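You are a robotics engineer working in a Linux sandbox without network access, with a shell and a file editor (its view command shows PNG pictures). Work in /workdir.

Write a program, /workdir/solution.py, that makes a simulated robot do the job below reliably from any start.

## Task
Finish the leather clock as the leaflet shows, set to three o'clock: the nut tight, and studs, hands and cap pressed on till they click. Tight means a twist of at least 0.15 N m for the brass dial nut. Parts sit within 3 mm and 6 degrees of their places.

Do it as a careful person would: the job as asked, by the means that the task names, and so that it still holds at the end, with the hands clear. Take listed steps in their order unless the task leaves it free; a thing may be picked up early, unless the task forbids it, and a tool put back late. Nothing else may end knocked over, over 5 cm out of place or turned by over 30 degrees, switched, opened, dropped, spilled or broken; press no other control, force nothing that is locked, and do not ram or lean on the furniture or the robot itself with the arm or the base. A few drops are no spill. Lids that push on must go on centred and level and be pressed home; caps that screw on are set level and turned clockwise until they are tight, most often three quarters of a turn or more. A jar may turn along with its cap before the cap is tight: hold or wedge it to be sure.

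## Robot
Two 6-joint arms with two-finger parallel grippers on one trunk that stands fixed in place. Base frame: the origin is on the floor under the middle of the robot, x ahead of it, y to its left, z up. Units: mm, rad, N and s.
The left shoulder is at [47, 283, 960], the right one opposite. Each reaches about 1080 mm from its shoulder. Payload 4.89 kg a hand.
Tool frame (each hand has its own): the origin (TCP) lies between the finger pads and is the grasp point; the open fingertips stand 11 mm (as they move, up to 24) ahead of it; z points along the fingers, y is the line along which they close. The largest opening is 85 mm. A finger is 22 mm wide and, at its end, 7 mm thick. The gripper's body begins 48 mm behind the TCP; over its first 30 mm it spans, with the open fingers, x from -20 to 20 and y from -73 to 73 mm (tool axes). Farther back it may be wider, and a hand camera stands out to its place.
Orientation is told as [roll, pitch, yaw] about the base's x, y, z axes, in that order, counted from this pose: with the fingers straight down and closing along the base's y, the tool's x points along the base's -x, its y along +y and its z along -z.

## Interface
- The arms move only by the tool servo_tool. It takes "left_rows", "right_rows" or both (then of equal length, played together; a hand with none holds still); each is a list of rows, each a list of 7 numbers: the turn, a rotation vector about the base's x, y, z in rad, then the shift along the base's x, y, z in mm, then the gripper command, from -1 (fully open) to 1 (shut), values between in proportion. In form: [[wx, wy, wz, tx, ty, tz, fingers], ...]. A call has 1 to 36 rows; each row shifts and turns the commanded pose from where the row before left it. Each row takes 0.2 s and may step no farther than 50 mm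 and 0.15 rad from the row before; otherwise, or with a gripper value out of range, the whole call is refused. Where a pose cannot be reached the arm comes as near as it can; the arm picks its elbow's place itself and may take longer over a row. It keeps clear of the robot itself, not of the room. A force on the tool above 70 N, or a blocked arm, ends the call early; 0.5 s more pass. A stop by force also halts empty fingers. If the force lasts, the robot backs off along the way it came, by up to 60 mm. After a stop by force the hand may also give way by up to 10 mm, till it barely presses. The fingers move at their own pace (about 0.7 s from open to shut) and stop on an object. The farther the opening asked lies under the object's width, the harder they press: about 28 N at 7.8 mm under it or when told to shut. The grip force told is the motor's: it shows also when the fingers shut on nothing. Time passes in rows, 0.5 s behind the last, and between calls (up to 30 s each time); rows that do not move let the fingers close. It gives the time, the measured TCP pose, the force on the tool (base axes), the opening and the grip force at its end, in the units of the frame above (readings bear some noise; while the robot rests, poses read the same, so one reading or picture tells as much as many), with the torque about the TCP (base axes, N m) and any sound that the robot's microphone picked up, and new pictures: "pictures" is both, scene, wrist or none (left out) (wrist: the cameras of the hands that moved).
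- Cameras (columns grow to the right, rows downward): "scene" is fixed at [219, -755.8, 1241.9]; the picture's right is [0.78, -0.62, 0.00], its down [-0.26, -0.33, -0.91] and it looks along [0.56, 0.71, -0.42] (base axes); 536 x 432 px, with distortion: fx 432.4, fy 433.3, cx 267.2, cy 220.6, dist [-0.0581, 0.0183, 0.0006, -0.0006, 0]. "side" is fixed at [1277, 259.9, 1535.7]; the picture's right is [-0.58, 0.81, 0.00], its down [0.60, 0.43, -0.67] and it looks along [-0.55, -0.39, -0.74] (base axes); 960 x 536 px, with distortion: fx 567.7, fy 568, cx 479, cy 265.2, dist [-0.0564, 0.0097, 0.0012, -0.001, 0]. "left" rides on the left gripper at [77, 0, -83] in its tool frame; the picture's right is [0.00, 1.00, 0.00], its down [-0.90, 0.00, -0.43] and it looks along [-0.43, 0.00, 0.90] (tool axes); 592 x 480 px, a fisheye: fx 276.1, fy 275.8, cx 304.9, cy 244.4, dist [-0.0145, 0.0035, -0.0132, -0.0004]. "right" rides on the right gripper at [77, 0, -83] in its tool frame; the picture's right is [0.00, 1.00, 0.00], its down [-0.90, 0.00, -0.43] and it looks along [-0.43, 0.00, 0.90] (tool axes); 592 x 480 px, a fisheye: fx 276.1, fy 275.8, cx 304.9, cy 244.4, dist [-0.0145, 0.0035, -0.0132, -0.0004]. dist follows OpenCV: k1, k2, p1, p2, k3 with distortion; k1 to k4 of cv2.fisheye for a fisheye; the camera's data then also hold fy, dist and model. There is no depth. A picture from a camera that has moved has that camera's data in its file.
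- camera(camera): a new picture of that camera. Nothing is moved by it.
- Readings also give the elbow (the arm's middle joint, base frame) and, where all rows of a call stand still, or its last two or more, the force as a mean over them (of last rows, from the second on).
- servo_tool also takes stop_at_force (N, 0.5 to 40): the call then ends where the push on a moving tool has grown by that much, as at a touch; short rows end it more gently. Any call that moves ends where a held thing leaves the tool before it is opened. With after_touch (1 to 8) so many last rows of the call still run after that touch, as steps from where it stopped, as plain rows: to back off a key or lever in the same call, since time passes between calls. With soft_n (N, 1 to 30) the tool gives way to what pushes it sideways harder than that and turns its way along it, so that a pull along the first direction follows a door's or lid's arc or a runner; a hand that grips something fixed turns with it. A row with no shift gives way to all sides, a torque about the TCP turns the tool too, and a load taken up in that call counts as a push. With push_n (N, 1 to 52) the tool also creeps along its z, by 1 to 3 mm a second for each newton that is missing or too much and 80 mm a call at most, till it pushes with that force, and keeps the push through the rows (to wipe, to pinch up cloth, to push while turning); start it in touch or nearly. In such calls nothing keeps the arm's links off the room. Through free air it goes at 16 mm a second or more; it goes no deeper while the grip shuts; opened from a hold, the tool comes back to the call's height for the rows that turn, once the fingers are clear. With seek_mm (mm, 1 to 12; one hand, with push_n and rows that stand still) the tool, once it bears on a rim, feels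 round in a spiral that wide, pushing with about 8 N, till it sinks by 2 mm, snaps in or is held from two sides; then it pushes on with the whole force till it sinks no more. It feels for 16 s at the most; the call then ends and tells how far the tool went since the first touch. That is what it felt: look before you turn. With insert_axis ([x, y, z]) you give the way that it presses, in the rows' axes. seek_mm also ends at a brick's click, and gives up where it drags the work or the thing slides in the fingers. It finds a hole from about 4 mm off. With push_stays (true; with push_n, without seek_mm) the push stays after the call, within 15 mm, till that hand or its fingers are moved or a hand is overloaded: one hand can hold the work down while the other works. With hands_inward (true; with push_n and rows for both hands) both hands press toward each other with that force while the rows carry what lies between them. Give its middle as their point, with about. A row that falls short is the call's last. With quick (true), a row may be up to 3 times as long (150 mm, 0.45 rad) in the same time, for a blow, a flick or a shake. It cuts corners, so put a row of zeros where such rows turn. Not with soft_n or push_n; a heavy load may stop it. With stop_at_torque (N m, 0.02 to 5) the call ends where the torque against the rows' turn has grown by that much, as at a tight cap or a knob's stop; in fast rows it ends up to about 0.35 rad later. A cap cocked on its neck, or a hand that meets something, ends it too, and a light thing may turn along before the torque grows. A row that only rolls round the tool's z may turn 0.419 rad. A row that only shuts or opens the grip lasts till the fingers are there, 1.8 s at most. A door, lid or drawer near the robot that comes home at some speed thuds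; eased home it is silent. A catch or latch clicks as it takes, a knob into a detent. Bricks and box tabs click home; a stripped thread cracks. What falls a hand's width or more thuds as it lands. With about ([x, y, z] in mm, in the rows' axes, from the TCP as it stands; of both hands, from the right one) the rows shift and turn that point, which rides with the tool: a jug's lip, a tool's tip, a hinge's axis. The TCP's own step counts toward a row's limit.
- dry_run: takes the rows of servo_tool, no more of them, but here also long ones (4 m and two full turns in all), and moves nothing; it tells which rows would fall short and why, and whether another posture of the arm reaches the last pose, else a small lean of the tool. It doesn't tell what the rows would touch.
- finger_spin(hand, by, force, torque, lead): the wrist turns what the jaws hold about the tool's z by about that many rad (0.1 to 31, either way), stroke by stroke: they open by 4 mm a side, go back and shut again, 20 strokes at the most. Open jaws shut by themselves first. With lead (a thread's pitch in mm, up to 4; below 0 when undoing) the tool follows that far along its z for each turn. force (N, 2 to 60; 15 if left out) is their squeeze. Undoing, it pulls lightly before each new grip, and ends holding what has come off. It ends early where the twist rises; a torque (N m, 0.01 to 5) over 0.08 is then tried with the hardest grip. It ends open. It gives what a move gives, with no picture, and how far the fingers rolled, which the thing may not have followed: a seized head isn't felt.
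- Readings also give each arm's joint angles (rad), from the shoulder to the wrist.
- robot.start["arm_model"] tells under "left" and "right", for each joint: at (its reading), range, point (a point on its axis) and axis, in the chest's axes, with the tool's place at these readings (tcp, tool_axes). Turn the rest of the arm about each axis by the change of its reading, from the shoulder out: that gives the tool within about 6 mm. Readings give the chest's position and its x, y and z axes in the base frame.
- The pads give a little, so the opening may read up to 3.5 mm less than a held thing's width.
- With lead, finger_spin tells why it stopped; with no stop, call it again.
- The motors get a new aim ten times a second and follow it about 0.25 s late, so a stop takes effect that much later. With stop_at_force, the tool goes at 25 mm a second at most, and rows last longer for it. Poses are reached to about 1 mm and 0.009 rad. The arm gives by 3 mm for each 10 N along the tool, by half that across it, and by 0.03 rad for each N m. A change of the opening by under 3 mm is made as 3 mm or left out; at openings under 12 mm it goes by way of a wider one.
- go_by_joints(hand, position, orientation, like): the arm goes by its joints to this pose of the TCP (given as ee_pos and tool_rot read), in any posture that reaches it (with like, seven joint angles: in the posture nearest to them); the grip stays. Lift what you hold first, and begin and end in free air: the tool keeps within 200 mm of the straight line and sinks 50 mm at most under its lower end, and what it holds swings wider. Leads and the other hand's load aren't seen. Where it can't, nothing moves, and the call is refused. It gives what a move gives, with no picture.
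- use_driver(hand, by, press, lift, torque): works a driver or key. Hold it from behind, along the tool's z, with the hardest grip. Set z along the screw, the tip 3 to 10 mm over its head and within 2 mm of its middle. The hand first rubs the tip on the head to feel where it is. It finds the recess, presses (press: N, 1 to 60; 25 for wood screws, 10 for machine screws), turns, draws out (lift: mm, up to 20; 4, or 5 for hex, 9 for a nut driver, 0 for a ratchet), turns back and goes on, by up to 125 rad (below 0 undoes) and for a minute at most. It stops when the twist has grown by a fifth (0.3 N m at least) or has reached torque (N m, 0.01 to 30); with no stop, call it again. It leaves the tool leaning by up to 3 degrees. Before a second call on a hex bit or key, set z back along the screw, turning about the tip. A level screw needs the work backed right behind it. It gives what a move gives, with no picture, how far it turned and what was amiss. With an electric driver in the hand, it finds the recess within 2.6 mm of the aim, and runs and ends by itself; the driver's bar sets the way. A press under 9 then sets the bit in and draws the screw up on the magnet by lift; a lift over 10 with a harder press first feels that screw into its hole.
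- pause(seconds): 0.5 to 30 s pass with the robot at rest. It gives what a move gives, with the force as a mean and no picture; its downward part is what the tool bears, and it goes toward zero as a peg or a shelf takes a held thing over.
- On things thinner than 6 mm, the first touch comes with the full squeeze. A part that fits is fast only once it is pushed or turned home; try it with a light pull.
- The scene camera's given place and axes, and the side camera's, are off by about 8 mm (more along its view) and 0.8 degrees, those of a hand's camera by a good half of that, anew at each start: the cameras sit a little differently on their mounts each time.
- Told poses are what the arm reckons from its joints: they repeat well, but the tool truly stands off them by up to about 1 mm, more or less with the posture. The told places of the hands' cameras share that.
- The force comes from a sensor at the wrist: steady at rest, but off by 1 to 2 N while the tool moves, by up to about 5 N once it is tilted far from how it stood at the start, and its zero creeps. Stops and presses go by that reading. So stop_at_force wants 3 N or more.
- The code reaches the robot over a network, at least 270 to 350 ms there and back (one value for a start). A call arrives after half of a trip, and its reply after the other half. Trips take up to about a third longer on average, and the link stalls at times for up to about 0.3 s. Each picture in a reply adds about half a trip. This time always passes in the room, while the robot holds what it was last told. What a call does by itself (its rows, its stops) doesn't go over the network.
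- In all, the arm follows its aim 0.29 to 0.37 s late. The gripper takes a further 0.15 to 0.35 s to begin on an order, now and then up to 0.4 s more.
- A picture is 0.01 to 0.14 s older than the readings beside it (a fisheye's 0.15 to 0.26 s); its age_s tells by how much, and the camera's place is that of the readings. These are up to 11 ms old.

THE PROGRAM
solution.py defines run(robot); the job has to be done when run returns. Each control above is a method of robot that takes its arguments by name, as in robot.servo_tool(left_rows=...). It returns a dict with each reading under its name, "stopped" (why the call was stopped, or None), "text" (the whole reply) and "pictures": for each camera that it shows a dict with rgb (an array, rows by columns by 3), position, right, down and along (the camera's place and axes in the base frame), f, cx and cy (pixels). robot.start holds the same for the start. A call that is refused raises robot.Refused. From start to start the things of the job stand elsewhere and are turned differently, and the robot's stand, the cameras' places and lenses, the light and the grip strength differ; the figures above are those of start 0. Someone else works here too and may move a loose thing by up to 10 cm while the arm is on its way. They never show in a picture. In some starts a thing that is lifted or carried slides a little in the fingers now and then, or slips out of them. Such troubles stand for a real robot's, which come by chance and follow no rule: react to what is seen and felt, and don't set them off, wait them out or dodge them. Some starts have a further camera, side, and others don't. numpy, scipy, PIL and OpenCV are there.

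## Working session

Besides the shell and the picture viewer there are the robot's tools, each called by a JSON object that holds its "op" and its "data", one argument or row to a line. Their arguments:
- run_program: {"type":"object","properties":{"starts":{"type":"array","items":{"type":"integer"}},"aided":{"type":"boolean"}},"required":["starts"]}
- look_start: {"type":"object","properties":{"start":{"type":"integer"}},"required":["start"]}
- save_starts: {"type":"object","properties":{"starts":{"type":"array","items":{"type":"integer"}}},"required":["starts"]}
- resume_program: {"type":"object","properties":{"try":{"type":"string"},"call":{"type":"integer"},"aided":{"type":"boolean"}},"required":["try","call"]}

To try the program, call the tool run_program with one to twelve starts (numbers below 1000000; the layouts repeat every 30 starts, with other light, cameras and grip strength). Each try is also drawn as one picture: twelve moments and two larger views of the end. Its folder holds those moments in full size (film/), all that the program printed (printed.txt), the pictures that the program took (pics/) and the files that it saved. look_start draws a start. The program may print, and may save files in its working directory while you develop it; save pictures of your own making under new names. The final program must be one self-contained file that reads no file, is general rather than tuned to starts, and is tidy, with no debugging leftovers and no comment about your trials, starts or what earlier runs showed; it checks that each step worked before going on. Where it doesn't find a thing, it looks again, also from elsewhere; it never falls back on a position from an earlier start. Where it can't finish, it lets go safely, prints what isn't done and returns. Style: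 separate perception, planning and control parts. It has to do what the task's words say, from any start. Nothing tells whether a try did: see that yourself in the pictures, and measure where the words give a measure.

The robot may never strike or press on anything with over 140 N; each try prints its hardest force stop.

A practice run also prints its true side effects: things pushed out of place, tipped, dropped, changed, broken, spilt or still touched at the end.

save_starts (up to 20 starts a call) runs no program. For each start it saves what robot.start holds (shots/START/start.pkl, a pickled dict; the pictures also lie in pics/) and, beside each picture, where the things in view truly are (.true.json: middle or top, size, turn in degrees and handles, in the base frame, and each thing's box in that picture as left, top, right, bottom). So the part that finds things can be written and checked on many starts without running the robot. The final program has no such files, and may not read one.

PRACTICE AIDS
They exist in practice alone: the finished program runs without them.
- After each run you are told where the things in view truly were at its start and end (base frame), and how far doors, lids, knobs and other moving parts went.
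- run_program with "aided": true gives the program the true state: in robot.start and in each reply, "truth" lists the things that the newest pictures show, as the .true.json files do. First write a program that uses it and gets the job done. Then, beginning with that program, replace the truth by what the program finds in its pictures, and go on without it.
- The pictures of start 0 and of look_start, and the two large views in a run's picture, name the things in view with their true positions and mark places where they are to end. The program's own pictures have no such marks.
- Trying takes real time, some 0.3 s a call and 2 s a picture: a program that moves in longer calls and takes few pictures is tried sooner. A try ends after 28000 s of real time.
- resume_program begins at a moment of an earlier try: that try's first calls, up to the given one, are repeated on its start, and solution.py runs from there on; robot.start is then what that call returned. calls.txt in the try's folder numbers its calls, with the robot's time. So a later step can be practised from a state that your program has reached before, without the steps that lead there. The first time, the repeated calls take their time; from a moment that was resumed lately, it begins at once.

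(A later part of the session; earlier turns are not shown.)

```bash
cd /workdir; cat src/c2_parts.py
```

```text
def attitudes(tilt, bearings, spins=(0,), span=360):
    return [about(2, np.radians(b)) @ about(1, np.radians(tilt)) @ about(2, np.radians(spin))
            for b in np.arange(bearings) * span / bearings for spin in spins]


class Shape:
    """A kind of part as points on its faces and edges. Its origin is the middle of the face that seats, z points up."""

    def __init__(self, name, count, profile, guesses, rests, wall, square=False, blade=None, step=1.3):
        self.name, self.count, self.square, self.blade, self.step = name, count, square, blade, step
        self.guesses, self.rests, self.wall = np.array(guesses), np.radians(rests), wall
        self.radius = max(r for r, _, _ in profile)
        self.top, self.pin = max(z for _, z, _ in profile), -min(z for _, z, _ in profile)
        self.face_rows, self.edge_rows = [], []
        self.add_body(np.array(profile, float))
        if blade:
            self.add_blade(np.array(blade, float))
        faces, edges = np.vstack(self.face_rows).astype(np.float32), np.vstack(self.edge_rows).astype(np.float32)
        self.points, self.normals, self.areas, self.material = faces[:, :3], faces[:, 3:6], faces[:, 6], faces[:, 7].astype(int)
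        self.marks, self.tangents, self.sides = np.vstack([self.points, edges[:, :3]]), edges[:, 3:6], (edges[:, 6:9], edges[:, 9:])
        self.creased = (self.sides[0] * self.sides[1]).sum(1) < 0.88
        self.middle = np.array([0, 0, self.top / 2])
        self.reach = np.linalg.norm(self.points - self.middle, axis=1).max()

    def shares(self, length, scale=1.0):
        count = int(np.ceil(length / self.step / scale))
        return (np.arange(count)[:, None] + 0.5) / max(count, 1)

    def add_edge(self, first, last, one_side, other_side):
        shares = self.shares(np.linalg.norm(last - first), 1.6)
        rest = np.r_[(last - first) / max(len(shares), 1), one_side, other_side]
        self.edge_rows.append(np.c_[first + shares * (last - first), np.tile(rest, (len(shares), 1))])

    def add_body(self, profile):
        slopes = unit(np.diff(profile[:, :2], axis=0))
        for i, (first, second) in enumerate(zip(profile, profile[1:])):
            sides = 4 if self.square and second[2] == BLACK else 8 if first[0] < 3 and second[0] < 3 else 16
            half = np.tan(np.pi / sides)
            length = np.linalg.norm((second - first)[:2])
            for angle in np.arange(sides) * 2 * np.pi / sides:
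                out, across = heading(angle), heading(angle + np.pi / 2)
                normal, beside, before = (slopes[k, 0] * UP - slopes[k, 1] * heading(a)
                                          for k, a in ((i, angle), (i, angle + 2 * np.pi / sides), (i - 1, angle)))
                self.add_edge(*(r * (out + half * across) + z * UP for r, z, _ in (first, second)), normal, beside)
                self.add_edge(*(first[0] * (out + k * across) + first[1] * UP for k in (-half, half)), normal, before)
                for r, z, _ in first + self.shares(length) * (second - first):
                    along = (2 * self.shares(2 * r * half) - 1) * half
                    normals = normal + (sides > 4) * -slopes[i, 1] * along * across
                    area = 2 * r * half * length / len(along) / len(self.shares(length))
                    self.face_rows.append(np.c_[r * (out + along * across) + z * UP, unit(normals), np.full((len(along), 2), (area, second[2]))])

    def add_blade(self, outline):
        for x in np.arange(self.radius + self.step / 2, outline[-1, 0], self.step):
            half = np.interp(x, *outline.T)
            ys = (2 * self.shares(2 * half)[:, 0] - 1) * half
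            self.face_rows += [[[x, y, z, 0, 0, up, 2 * half / len(ys) * self.step, BLACK]] for y in ys for z, up in ((1.5, 1), (0, -1))]
        for first, second in zip(outline, outline[1:]):
            for side in (-1, 1):
                self.add_edge(*(np.array([x, side * y, 0.75]) for x, y in (first, second)), UP, -UP)


def ring_profile(inner, outer, height, material):
    return [(r, z, material) for r, z in ((inner, height), (outer, height), (outer, 0), (inner, 0), (inner, height))]


def hand_shape(name, hub, hole, blade):
    pitch, roll = np.radians([(0, 0), (11, 0), (23, 0), (-11, 0), (-22, 0), (-40, 0),
                              (0, 180), (-15, 180), (0, 90), (0, -90), (-15, 90), (-15, -90)]).T
    guesses = (about(2, np.radians(np.arange(0, 360, 6)))[:, None] @ about(1, pitch) @ about(0, roll)).reshape(-1, 3, 3)
    return Shape(name, 1, ring_profile(hole, hub, 8, BLACK), guesses, [0], (0, 8), blade=blade)


def ring_shape(name, hole, radius, height, material, step):
    return Shape(name, 1, ring_profile(hole, radius, height, material), attitudes(0, 1) + attitudes(25, 8) + attitudes(90, 12, span=180), [0],
                 (0, height), step=step)


PIN = [(2.4, -6.8, SILVER), (1.25, -8, SILVER), (0, -8, SILVER)]
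TURQUOISE = Shape(
    "turquoise stud", 1,
    [(0, 13.5, TEAL), (3.5, 13.1, TEAL), (7, 11.3, TEAL), (9.3, 8.5, TEAL), (11, 8.2, SILVER), (11, 0, SILVER), (2.4, 0, SILVER)] + PIN,
    attitudes(0, 1) + attitudes(40, 12) + attitudes(90, 16) + attitudes(147, 12) + attitudes(180, 1), [0, 39.4, 90], (0, 8.2))
PYRAMID = Shape(
    "pyramid stud", 3, [(0, 13, BLACK), (9, 8, BLACK), (9, 0, BLACK), (2.4, 0, BLACK)] + PIN,
    attitudes(0, 8, span=90) + attitudes(20, 8, (0, 30, 60)) + attitudes(46, 24, (0, 45)) + attitudes(90, 24) + attitudes(151, 24),
    [0, 45.9, 90], (0, 8), square=True)
ROUND = Shape(
    "round stud", 8, [(0, 12, SILVER), (3, 12, SILVER), (6.4, 11.1, SILVER), (8, 9.3, SILVER), (8, 0, SILVER), (2.4, 0, SILVER)] + PIN,
    attitudes(0, 1) + attitudes(50, 16) + attitudes(90, 24) + attitudes(130, 16) + attitudes(166, 6), [90, 0, 49.8], (0, 9.3), step=1.1)
ROSETTE = ring_shape("rosette", 5.3, 26.2, 8, RED, 2.2)
NUT = ring_shape("nut", 5, 13.5, 9, BRASS, 1.5)
HOUR_HAND = hand_shape("hour hand", 8.5, 3.5, [(9, 2), (31, 2), (39, 6.2), (54, 0)])
MINUTE_HAND = hand_shape("minute hand", 7.5, 2.5, [(8, 2), (46, 2), (54, 6), (72, 0)])
CAP = Shape("cap", 1, [(0, 12, BRASS), (3, 11.5, BRASS), (5.3, 10, BRASS), (6.5, 7.5, BRASS), (6.5, 0, BRASS), (1.4, 0, BRASS)],
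            attitudes(0, 1) + attitudes(90, 16) + attitudes(150, 8), [0, 90], (0, 7.5), step=1.0)
SHAPES = (TURQUOISE, PYRAMID, ROUND, ROSETTE, NUT, HOUR_HAND, MINUTE_HAND, CAP)


class Part:
    def __init__(self, shape, pose, score=0.0, fill=1.0, trust=0.0):
        self.shape, self.pose, self.score, self.fill, self.merit, self.trust = shape, pose, score, fill, score, trust

    @property
    def middle(self):
        return self.pose.apply(self.shape.middle)

    @property
    def points(self):
        return self.pose.apply(self.shape.points)

    @property
    def tilt(self):
        return np.arccos(np.clip(self.pose.R[2, 2], -1, 1))


def edge_field(rgb):
    """The direction of the edges as a doubled angle, so that both senses agree; longest on an edge's crest."""
    light = blur(np.log(rgb + 20), 0.8)
    slope = np.gradient(light, axis=0) + 1j * np.gradient(light, axis=1)
    doubled = -(slope ** 2).mean(-1)
    doubled /= cv2.dilate(np.abs(doubled).astype(np.float32), disc(3)) + EDGE_FLOOR ** 2
    return np.dstack([doubled.real, doubled.imag])


EDGE_FLOOR, EDGE_WORTH, PIN_WORTH, USUAL_BONUS = 0.03, 2.0, 2.0, 0.08


class Fitter:
    """Fits a kind of part to what several pictures show around one place."""
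    CELL = 0.75

    def __init__(self, shape, place, views, scene, others=(), leeway=9.0):
        self.shape, self.shifts = shape, int(leeway / (2 * self.CELL))
        self.floor, self.support = scene.floor, scene.support
        self.half = int(1.15 * shape.reach / (2 * self.CELL)) + 5
        size = 2 * (2 * (self.half + self.shifts) + 1)
        steps = (np.arange(size) - (size - 1) / 2) * self.CELL
        self.place = np.array(place, float)
        grid = level_grid(place[0] + steps, place[1] + steps, place[2])
        materials, layer = np.unique(shape.material, return_inverse=True)
        self.layer = np.r_[layer, np.full(len(shape.tangents), len(materials))]
        self.corner, self.crops, self.strange = grid[0, 0], [], []
        for view in views:
            looks, seen = view.sample(grid, scene.materials(view))
            trust = (seen & ~scene.screen.hides(grid, view.pose.p) & ~self.taken(others, view.pose.p, size)).astype(np.float32)[..., None]
            layers = [np.dstack([looks[..., m], np.ones_like(trust)]) for m in materials] + [edge_field(view.sample(grid)[0])]
            self.strange.append(np.minimum(looks[..., [SILVER, BRASS, RED, TEAL]].sum(-1) + ramp(looks[..., BLACK], 0.6, 1), 1) * trust[..., 0])
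            self.crops.append((view.pose.p, np.array([blur(layer * trust, 0.7) for layer in layers])))

    def taken(self, others, eye, size):
        """The cells of a crop that other parts fill."""
        mask = np.zeros((size, size), np.uint8)
        for other in others:
            rays = other.points - eye
            cells = np.round((eye + rays * (self.corner[2] - eye[2]) / rays[:, 2:] - self.corner)[:, :2] / self.CELL).astype(int)
            mask[tuple(cells[((cells >= 0) & (cells < size)).all(1)].T)] = 1
        return cv2.dilate(mask, disc(2)) > 0

    def outline(self, middles, axes, eye):
        """For poses: where each of the shape's marks falls in a crop, and what the two channels of its layer count there."""
        shape, axes = self.shape, axes.astype(np.float32)
        sight = unit(eye - middles).astype(np.float32)
        own = np.einsum("bi,bij->bj", sight, axes)
        facing = own @ shape.normals.T
        area = shape.areas * np.maximum(facing, 0) / sight[:, 2:]
        mirrored = 2 * facing * (axes[:, 2] @ shape.normals.T) - sight[:, 2:]
        shows = np.where(shape.material == SILVER, ramp(mirrored, -0.35, 0.45), np.float32(1))
        one, other = (own @ side.T > 0 for side in shape.sides)
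        along = axes @ shape.tangents.T
        x, y = (along[:, i] - along[:, 2] * (sight[:, i] / sight[:, 2])[:, None] for i in (0, 1))
        worth = EDGE_WORTH * np.where(shape.creased, one | other, one ^ other) / (np.hypot(x, y) + np.float32(1e-6))
        weights = np.array([np.c_[2 * area * shows, worth * (x * x - y * y)], np.c_[-area * shows * shows, worth * 2 * x * y]])
        if shape.pin:
            below = shape.marks[:, 2] < 0
            x, y, z = shape.marks[below].T
            x, y = (c - z * (own[:, i] / (own[:, 2] + np.float32(1e-6)))[:, None] for i, c in enumerate((x, y)))
            clear = ramp((np.maximum(np.abs(x), np.abs(y)) if shape.square else np.hypot(x, y)) - shape.radius, -0.5, 0.5)
            in_front = (own[:, 2:] < 0) * np.where(shape.square, PIN_WORTH, np.nonzero(below)[0] >= len(shape.points))
            weights[..., below] *= PIN_WORTH * clear + in_front * (1 - clear)
        rays = axes @ (shape.marks - shape.middle).T.astype(np.float32) + (middles - eye)[..., None].astype(np.float32)
        cells = rays[:, :2] * (np.float32(self.corner[2] - eye[2]) / rays[:, 2:]) + (eye - self.corner)[:2, None].astype(np.float32)
        return cells / np.float32(self.CELL), weights

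    def scores(self, middles, axes):
        """The area that each pose explains less the area that speaks against it, and the area that is in sight."""
        gain, in_sight, faces = 0.0, 0.0, len(self.shape.points)
        for eye, layers in self.crops:
            cells, weights = self.outline(middles, axes, eye)
            size = layers.shape[1]
            rows = np.clip(cells[:, 0], 0, size - 1) + (self.layer * size).astype(np.float32)
            found = cv2.remap(layers.reshape(-1, size, 2), np.ascontiguousarray(cells[:, 1]), rows, cv2.INTER_LINEAR)
            second = weights[1] * found[..., 1]
            gain, in_sight = gain + (weights[0] * found[..., 0] + second).sum(1), in_sight - second[:, :faces].sum(1)
        return gain / len(self.crops), in_sight / len(self.crops)

    def crowding(self, part):
        """The share of the band around a fit that is not bare bench either."""
        shares = []
        for (eye, _), strange in zip(self.crops, self.strange):
            own = self.taken([part], eye, len(strange)).astype(np.uint8)
            band = cv2.dilate(own, disc(6)) > cv2.dilate(own, disc(1))
            shares.append(strange[band].sum() / (band.sum() + 1))
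        return np.mean(shares)

    def unrest(self, middles, axes):
        """How far poses float above the bench or sink into it."""
        points = (self.shape.points[::3] - self.shape.middle) @ np.swapaxes(axes, 1, 2) + middles[:, None]
        return (np.maximum((self.floor.at(points) - points[..., 2]).max(1) + 0.1, 0)
                + np.maximum((points[..., 2] - self.support.at(points)).min(1) - 0.5, 0))

    def resting(self, axes, level):
        return level + 0.2 - (axes[:, 2] @ (self.shape.points - self.shape.middle).T).min(1)

    def scores_by_shift(self, middles, axes):
        """The poses' scores at every shift within the leeway, on a coarse grid."""
        width, total = 2 * self.half + 1, np.zeros((len(axes), (2 * self.shifts + 1) ** 2))
        for eye, layers in self.crops:
            coarse = np.array([cv2.resize(layer, None, fx=0.5, fy=0.5, interpolation=cv2.INTER_AREA) for layer in layers])
            windows = sliding_window_view(np.moveaxis(coarse, -1, 0), (2 * self.shifts + 1,) * 2, (2, 3)).reshape(2, -1, total.shape[1])
            for first in range(0, len(axes), 120):
                some = np.s_[first:first + 120]
                cells, weights = self.outline(middles[some], axes[some], eye)
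                cells = np.clip(np.round((cells - 0.5) / 2).astype(np.int32) - self.shifts, 0, width - 1)
                bins = (self.layer * width + cells[:, 0]) * width + cells[:, 1]
                for weight, window in zip(weights, windows):
                    used = weight != 0
                    starts = np.r_[0, np.cumsum(used.sum(1))]
                    total[some] += csr_matrix((weight[used], bins[used], starts), (len(bins), len(window)), np.float32) @ window
        return total / len(self.crops)

    def first_guesses(self, levels, count):
        """The best of the usual attitudes, each at its best shift."""
        axes = np.concatenate([self.shape.guesses] * len(levels))
        middles = np.tile(self.place, (len(axes), 1))
        middles[:, 2] = self.resting(axes, np.repeat(levels, len(self.shape.guesses)))
        total = self.scores_by_shift(middles, axes)
        shifts = np.stack(np.unravel_index(total.argmax(1), (2 * self.shifts + 1,) * 2), 1)
        middles[:, :2] += (shifts - self.shifts) * 2 * self.CELL
        order = np.argsort(np.minimum(self.unrest(middles, axes), 4) * 2 - total.max(1))
        chosen = [order[np.abs(axes[order, 2, 2] - np.cos(self.shape.rests[0])).round(2).argmin()]]
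        for i in order[:12 * count]:
            if len(chosen) < count and all(np.abs(axes[i] - axes[j])[:, 0 if self.shape.blade else 2:].max() > 0.4 for j in chosen):
                chosen.append(i)
        return [(middles[i], axes[i]) for i in chosen]

    def refine(self, middle, axes, spread, rounds=9):
        """Improves a pose by sampling around it; the spread is for its place (mm) and its turns about the room's axes."""
        rng = np.random.default_rng(0)
        spread = np.array(spread, float) * np.r_[1, 1, 1, np.full(3, 1 / self.shape.reach)]
        ranks = np.log(10.5 / np.arange(1, 11))
        for _ in range(rounds):
            steps = rng.normal(size=(20, 6)) * spread
            steps = np.vstack([steps, -steps])
            middles, turned = middle + steps[:, :3], turn(steps[:, 3:]) @ axes
            best = steps[np.argsort(1.5 * self.unrest(middles, turned) ** 2 - self.scores(middles, turned)[0])[:10]]
            step = ranks @ best / ranks.sum()
            middle, axes = middle + step[:3], turn(step[3:]) @ axes
            spread = 0.5 * spread + 0.45 * np.sqrt(ranks @ best ** 2 / ranks.sum())
        gain, most = self.scores(middle[None], axes[None])
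        score = gain[0] - 1.5 * self.unrest(middle[None], axes[None])[0] ** 2
        return Part(self.shape, Pose(middle - axes @ self.shape.middle, axes), score, score / (most[0] + 10))

    def settled(self, part):
        """The same fit in the nearest attitude that rests on flat ground, where that explains the pictures as well."""
        tilt = self.shape.rests[np.abs(self.shape.rests - part.tilt).argmin()]
        if abs(tilt - part.tilt) > 0.3:
            return part
        axis = part.pose.R[:, 2]
        axes = turn(unit(np.cross(UP, axis)) * (tilt - part.tilt)) @ part.pose.R
        if self.shape.square and tilt > 0:
            axes = axes @ about(2, wrap(bearing(axes[2]), np.pi / 2))
        lowest = part.points[part.points[:, 2].argmin()]
        height = self.resting(axes[None], self.support.at(lowest))[0]
        steady = self.refine(np.r_[part.middle[:2], height], axes, (0.7, 0.7, 0, 0, 0, 1.5), 7)
        flat = np.ptp(self.support.at(part.points)) < 1
        return steady if steady.score > (0.8 if flat else 0.93) * part.score else part

    def fit(self, tries=3, expected=None):
        near = self.floor.at(self.place + level_grid(range(-9, 10, 3), range(-9, 10, 3), 0))
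        levels = [level for level in np.unique(near) if abs(level + 8 - self.place[2]) < 14] or [self.place[2] - 8]
        parts = [self.refine(middle, axes, (1, 1, 1, 2.5, 2.5, 2)) for middle, axes in self.first_guesses(levels, tries)]
        usual = self.shape.rests[0]
        part = self.settled(max(parts, key=lambda part: part.score * (1 + USUAL_BONUS * (abs(part.tilt - usual) < 0.25))))
        if expected:
            likely = self.settled(self.refine(np.r_[part.middle[:2], expected.middle[2]] if overlap(part, expected) else expected.middle,
                                              expected.pose.R, (1.5, 1.5, 0.3, 1, 1, 2)))
            part = likely if likely.score * (1 + expected.trust) > part.score else part
        part.merit = part.score * np.clip(part.fill / 0.7, 0, 1) * ramp(self.crowding(part), 0.65, 0.15)
        return part


def best_views(views, place, relief, count):
    """The views that show a place most steeply and closely."""
    patch = place + level_grid((-8, 0, 8), (-8, 0, 8), 0)
    worth = [np.mean(view.sample(patch)[1] & ~relief.hides(patch, view.pose.p)) / np.linalg.norm(view.pose.p - place) ** 2
             for view in views]
    return [views[i] for i in np.argsort(worth)[::-1][:count] if worth[i] > 0]


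def look_alikes(shape, looks, cell):
    """Cells where something of this kind may lie, the likeliest first."""
    own = looks[..., np.unique(shape.material[shape.points[:, 2] >= 0])].max(-1)
    own = blur(own - 0.6 * looks[..., SILVER] * (BLACK in shape.material), 0.55 * shape.radius / cell)
    peaks = np.argwhere((own >= cv2.dilate(own, disc(8 / cell))) & (own > 0.15))
    return peaks[np.argsort(-own[tuple(peaks.T)])]


def assign(fits, wanted):
    """The fits that together explain most, one to a place and no more of a kind than is wanted."""
    fits = sorted((part for part in fits if part.merit > 8), key=lambda part: -part.merit)
    slots = [shape for shape, count in wanted.items() for _ in range(count)]
    sites, table = [], np.zeros((len(fits), len(slots)))
    choice = {}
    for part in fits:
        site = next((i for i, first in enumerate(sites) if overlap(part, first)), len(sites))
        sites += [part] * (site == len(sites))
        for slot, shape in enumerate(slots):
            if shape is part.shape and not table[site, slot]:
                table[site, slot], choice[site, slot] = part.merit, part
    return [choice[pair] for pair in zip(*linear_sum_assignment(table, maximize=True)) if pair in choice]


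def overlap(part, other):
    return min(np.linalg.norm((a.points - b.middle)[:, :2], axis=1).min() / b.shape.radius for a, b in ((part, other), (other, part))) < 0.3


def other_end(part, scene):
    """Where a clock hand's hub would lie if its fit were the wrong way round."""
    place = part.pose.apply([part.shape.blade[-2][0], 0, 0])
    return np.r_[place[:2], max(scene.floor.at(place), scene.bench.table) + 8]


def find_parts(wanted, views, scene, known=(), margin=70.0):
    """Searches the mat and the table around it for so many parts of each kind."""
    cell, bench = 1.5, scene.bench
    grid = bench.pose.apply(level_grid(np.arange(-margin, MAT_DEPTH + margin, cell),
                                       np.arange(-MAT_HALF - margin, MAT_HALF + margin, cell), 0))
    grid[..., 2] = np.maximum(scene.floor.at(grid), bench.table) + 7
    looks, weight = mean_over(views, map(scene.materials, views), grid, relief=scene.screen)
    taken = Relief(bench.sheets)
    for part in known:
        taken.add_points(part.points)
    looks *= (ramp(weight, 0, 0.2) * (taken.grown(2).at(grid) == 0))[..., None]

    def fitted(shape, place, others):
        chosen = best_views(views, place, scene.screen, 5)
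        if not chosen:
            return Part(shape, Pose(place, np.eye(3)))
        part = Fitter(shape, place, chosen, scene, others, 6.0).fit(2)
        part.merit *= ramp(bench.beyond_mat(part.middle), 1.1 * margin, 0.4 * margin)
        return part

    places = [(shape, grid[tuple(peak)]) for shape, count in wanted.items() if count
              for peak in look_alikes(shape, looks, cell)[:shape.count + 8]]
    fits = [fitted(shape, place, known) for shape, place in places]
    fits += [fitted(part.shape, other_end(part, scene), known) for part in assign(fits, wanted) if part.shape.blade]
    found = assign(fits, wanted)
    for shape, place in places:
        near = [part for part in found if np.linalg.norm(part.points - place, axis=1).min() < shape.radius + 12
                and np.linalg.norm(part.middle - place) > part.shape.radius + 3]
        if near and not shape.blade:
            fits.append(fitted(shape, place, list(known) + near))
    return assign(fits, wanted)


def map_clutter(views, bench, parts, least_size):
    """Heights of what stands around the mat and is none of the parts: low things beside it, leaning sheets behind it."""
    grid = level_grid(Relief.XS[::2], Relief.YS[::2], bench.table)
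    strange = [np.minimum(bench.materials(view).sum(-1), 1) for view in views]
    (low, weight), (high, _) = (mean_over(views, strange, grid + rise * UP, 0.45) for rise in (3, 35))
    own = Relief(np.zeros_like(bench.ground.heights))
    for part in parts:
        own.add_points(part.points)
    outside = (bench.beyond_mat(grid) > 6) & (grid[..., 0] > bench.table_edge + 15) & (own.grown(4).at(grid) == 0)
    low, high = (((layer[..., 0] > 0.55) & outside).astype(np.uint8) for layer in (low, high))
    local = bench.pose.inverse().apply(grid)
    behind = local[..., 0] > MAT_DEPTH + 22
    things = cv2.morphologyEx(cv2.morphologyEx(low | high, cv2.MORPH_OPEN, disc(2)), cv2.MORPH_CLOSE, disc(2))
    things *= (local[..., 0] < MAT_DEPTH) | (np.abs(local[..., 1]) > MAT_HALF + 10)
    _, labels, stats, _ = cv2.connectedComponentsWithStats(cv2.morphologyEx(low * behind, cv2.MORPH_OPEN, disc(1)))
    sheets = (labels > 0) & (2 * stats[:, 2:4].max(1) > least_size)[labels] | behind & (weight < 0.02)
    depth = 2 * np.cumsum(np.maximum.accumulate(cv2.dilate(sheets.astype(np.uint8), np.ones((3, 9))), 0), 0).astype(np.float32)
    depth = np.maximum(depth, cv2.dilate(depth * (depth > 40), np.ones((1, 35))))
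    heights = things * (bench.table + 41), (depth > 0) * (bench.table + np.minimum(1.75 * depth + 4, 245))
    return [cv2.resize(layer.astype(np.float32), None, fx=2, fy=2, interpolation=cv2.INTER_NEAREST) for layer in heights]
```

```bash
cd /workdir; cat src/c3_dial.py; cat dev/ed.py; grep -E "pushed|heard|in at|SEAT" runs/022_start18/log.txt | tail -32
```

```text
FACE_RADIUS = 106.5


class Dial:
    def __init__(self, centre, noon):
        self.centre, self.noon = np.array(centre, float), noon
        self.fitted = []

    @property
    def pose(self):
        """Its face's middle, with x toward twelve o'clock."""
        return Pose(self.centre, about(2, self.noon))

    @property
    def parts(self):
        return [Part(shape, self.pose @ pose) for shape, pose in self.fitted]

    def draw(self, relief):
        relief.add_flat(self.centre + DIAL_RADIUS * CIRCLE)
        relief.add_flat(self.centre + 3 * CIRCLE + SHAFT_HEIGHT * UP)
        relief.add_flat(self.pose.apply(corners_of(TAB)))


def find_face(view, guess, leeway):
    """The middle of the dial's face, from the edge of its dark rim; None where too little of that shows."""
    steps = np.arange(-111 - leeway, 111 + leeway, 1.5)
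    grid = level_grid(guess[0] + steps, guess[1] + steps, guess[2])
    rgb, seen = view.sample(grid)
    slope = np.dstack(np.gradient(blur(np.log(rgb[..., 0] + 8), 1)))
    slope *= seen[..., None] / (np.linalg.norm(slope, axis=-1, keepdims=True) + 0.08)
    out = level_grid(np.arange(-73, 74), np.arange(-73, 74), 0)[..., :2] * 1.5
    ring = -unit(out) * (np.abs(np.linalg.norm(out, axis=-1, keepdims=True) - FACE_RADIUS) < 1.5)
    votes = cv2.matchTemplate(slope, ring.astype(np.float32), cv2.TM_CCORR)
    centre = grid[tuple(np.array(np.unravel_index(votes.argmax(), votes.shape)) + 73)]
    rays, across = heading(np.arange(180) * np.pi / 90), np.arange(-3.5, 3.6, 0.25)
    for _ in range(3):
        rgb, seen = view.sample(centre + rays[:, None] * (FACE_RADIUS + across)[:, None])
        inside, outside = rgb[:, :5, 0].mean(1), rgb[:, -5:, 0].mean(1)
        edge = 7.25 * (ramp(rgb[..., 0], outside[:, None], np.maximum(inside, outside + 1)[:, None]).mean(1) - 0.5)
        usable = seen.all(1) & (inside > 1.3 * outside + 5)
        terms, weights = np.c_[rays[:, :2], np.ones(len(rays))], usable * 1.0
        for _ in range(5):
            fit = np.linalg.solve(terms.T @ (terms * weights[:, None]) + np.diag([0.01, 0.01, 2]), terms.T @ (edge * weights))
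            weights = usable / (1 + ((edge - terms @ fit) / 0.3) ** 2) ** 2
        centre = centre + np.r_[fit[:2], 0]
    return centre if weights.sum() > 30 and abs(fit[2]) < 2.5 else None


def find_noon(views, dial, bench):
    """The bearing of twelve o'clock from the red tab, and from the turquoise stud once that is on; or None."""
    angles = np.radians(np.arange(360))
    drum = Relief(bench.ground.heights)
    drum.add_flat(dial.centre + (DIAL_RADIUS + 1) * CIRCLE)

    def around(material, height, inner, outer):
        grid = dial.centre + height * UP + np.arange(inner, outer)[:, None, None] * heading(angles)
        return mean_over(views, [bench.materials(view)[..., material] for view in views], grid, 0.3, drum)[0].mean((0, 2))

    marks = around(RED, TAB[4], 124, 136) - around(RED, TAB[4], 141, 150)
    if dial.fitted:
        marks += 2 * around(TEAL, 11, HOLE_CIRCLE - 5, HOLE_CIRCLE + 6)
    window = np.cos(np.clip(wrap(angles[:, None] - angles) / 0.1, -np.pi, np.pi))
    fit = np.where(window > 0, window, 0.3 * window * (window > -1)) @ marks
    return angles[fit.argmax()] if fit.max() > 1.5 else None


def true_noon(views, dial):
    """The dial's turn, bettered by where its holes and the studs in them show."""
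    sweep, errors = np.radians(np.arange(-13, 13.1, 0.25)), []
    studs = [part.pose.p for part in dial.parts]
    for hole in hole_places(dial.centre, dial.noon):
        height = 6.0 * any(np.linalg.norm(stud - hole) < 5 for stud in studs)
        grid = dial.centre + height * UP + (HOLE_CIRCLE + np.arange(-1.5, 2))[:, None, None] * heading(bearing(hole - dial.centre) + sweep)
        for rgb, seen in (view.sample(grid) for view in views):
            orange = (rgb[..., 0] - rgb[..., 2]).mean(0)
            weights = ramp(orange / max(np.percentile(orange, 85), 1), 0.55, 0.3)
            if seen.all() and weights.sum() > 4 and not weights[[0, -1]].any():
                errors.append(np.average(sweep, weights=weights))
    return dial.noon + (np.median(errors) if len(errors) > 1 else 0)


def find_hole(view, guess):
    """Where an empty hole shows near its reckoned place; that place itself where it doesn't."""
    spots = view.on_level(dark_spots(view), guess[2])
    near = spots[np.linalg.norm(spots - guess, axis=1) < 3]
    return near[0] if len(near) else guess


def turn_error(shape, home, views, scene):
    """By how much a clock hand on the shaft is turned from where it should point."""
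    angles, middle = np.radians(np.arange(-180, 180, 0.5)), home.apply(shape.middle)
    others = [part for part in scene.dial.parts if part.shape.blade and part.shape is not shape]
    gains, _ = Fitter(shape, middle, views, scene, others, 0).scores(np.tile(middle, (len(angles), 1)), about(2, angles) @ home.R)
    return angles[gains.argmax()]


class Scene:
    """All that is known of the work place."""

    def __init__(self, bench, dial):
        self.bench, self.dial, self.loose = bench, dial, []
        self.redraw()

    def redraw(self):
        self.ground = Relief(self.bench.ground.heights)
        self.dial.draw(self.ground)
        self.floor, self.support = self.ground.grown(-2), self.ground.grown(2)
        for hole in np.vstack([self.bench.pose.apply(BOARD_HOLES), hole_places(self.dial.centre - 9 * UP, self.dial.noon)]):
            self.floor.heights[self.floor.cells(hole + level_grid(range(-4, 5), range(-4, 5), 0))] = hole[2]
        self.screen = Relief(np.maximum(self.support.heights, self.bench.sheets))

    def materials(self, view):
        """The bench's reading of a picture, with the dial's orange face not taken for brass."""
        looks = self.bench.materials(view)
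        looks[..., BRASS] *= view.reading(tuple(self.dial.centre // 3), self.unlike_face)
        return looks

    def unlike_face(self, view):
        face = (view.covered_by(self.dial.centre + DIAL_RADIUS * CIRCLE[::4] * 1.03) & view.clear) > 0
        unlike = np.ones(face.shape, np.float32)
        if face.any():
            rgb = blur(view.rgb, 0.7)[face]
            pink = chroma(rgb)[:, 1]
            unlike[face] = np.maximum(ramp(pink - np.median(pink), -0.08, -0.2), ramp(rgb[:, 2], 190, 222))
        return unlike

    def others(self, part):
        return [other for other in self.loose + self.dial.parts if other is not part]

    def obstacles(self, but=None, blade=True):
        """Everything that the gripper must keep off, but for the body of one part."""
        relief = Relief(np.maximum.reduce([self.ground.heights, self.bench.clutter, self.bench.sheets]))
        for part in self.others(but):
            relief.add_points(part.points)
        if but and blade and but.shape.blade:
            relief.add_points(but.points[but.shape.points[:, 0] > but.shape.radius + 1])
        return relief
def sub(f,a,b,n=1):
    f='/workdir/src/'+f; s=open(f).read(); assert s.count(a)>=1,(f,a); open(f,'w').write(s.replace(a,b) if n==0 else s.replace(a,b,n))
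def between(f,a,b,new):
    f='/workdir/src/'+f; s=open(f).read(); i=s.index(a); j=s.index(b,i+1) if b else len(s); open(f,'w').write(s[:i]+new+s[j:])
 1436 c515    heard snap
 1438 c516   pushed 22 height -1.08
 1438 c516 SEAT round stud at 8 o'clock real 1921
 1545 c554   in at [0.1 0.  2. ] tool [-0.1 -0.1  0. ] gap 1.80 pecks 0 w 16.00 v136
 1564 c562    heard snap
 1566 c563   pushed 22 height -0.73
 1566 c563 SEAT round stud at 10 o'clock real 2009
 1674 c601   in at [-0.1 -0.   1.7] tool [0.1 0.  0. ] gap 1.80 pecks 0 w 16.00 v146
 1690 c608    heard snap
 1692 c609   pushed 22 height -0.98
 1692 c609 SEAT round stud at 11 o'clock real 2103
 1821 c652   in at [0.3 0.1 1.4] tool [-0.3 -0.1  0. ] gap 1.80 pecks 0 w 15.70 v156
 1839 c660    heard snap
 1841 c661   pushed 22 height -1.02
 1841 c661 SEAT rosette real 2239
 1896 c682   in at [0.1 0.1 0.6] tool [-0.1  0.1  0. ] gap 0.00 pecks 0 w 54.10 v162
 1914 c690   pushed 6 height -0.83
 1914 c690 SEAT nut real 2297
 1965 c710   in at [ 0.6 -0.3  4.4] tool [-0.7 -0.   0. ] gap 3.00 pecks 0 w 26.40 v168
 2167 c724   pushed 6 height -0.66
 2167 c724 SEAT hour hand real 2516
 2224 c743   in at [ 0.2 -0.2  1.2] tool [ 0.1 -0.2  0. ] gap 1.50 pecks 0 w 17.90 v175
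 2244 c751    heard snap
 2245 c752   pushed 22 height -0.23
 2255 c756 SEAT minute hand real 2572
 2363 c796   in at [0.2 0.1 0.5] tool [-0.2  0.1  0. ] gap 1.50 pecks 0 w 14.40 v187
 2383 c803    heard snap
 2385 c804   pushed 22 height -0.33
 2392 c808 SEAT cap real 2667
 2442 c829   in at [0.1 0.2 1.4] tool [-0.2  0.2  0. ] gap 1.00 pecks 0 w 12.80 v195
 2458 c836    heard snap
 2459 c837   pushed 22 height 0.10
```

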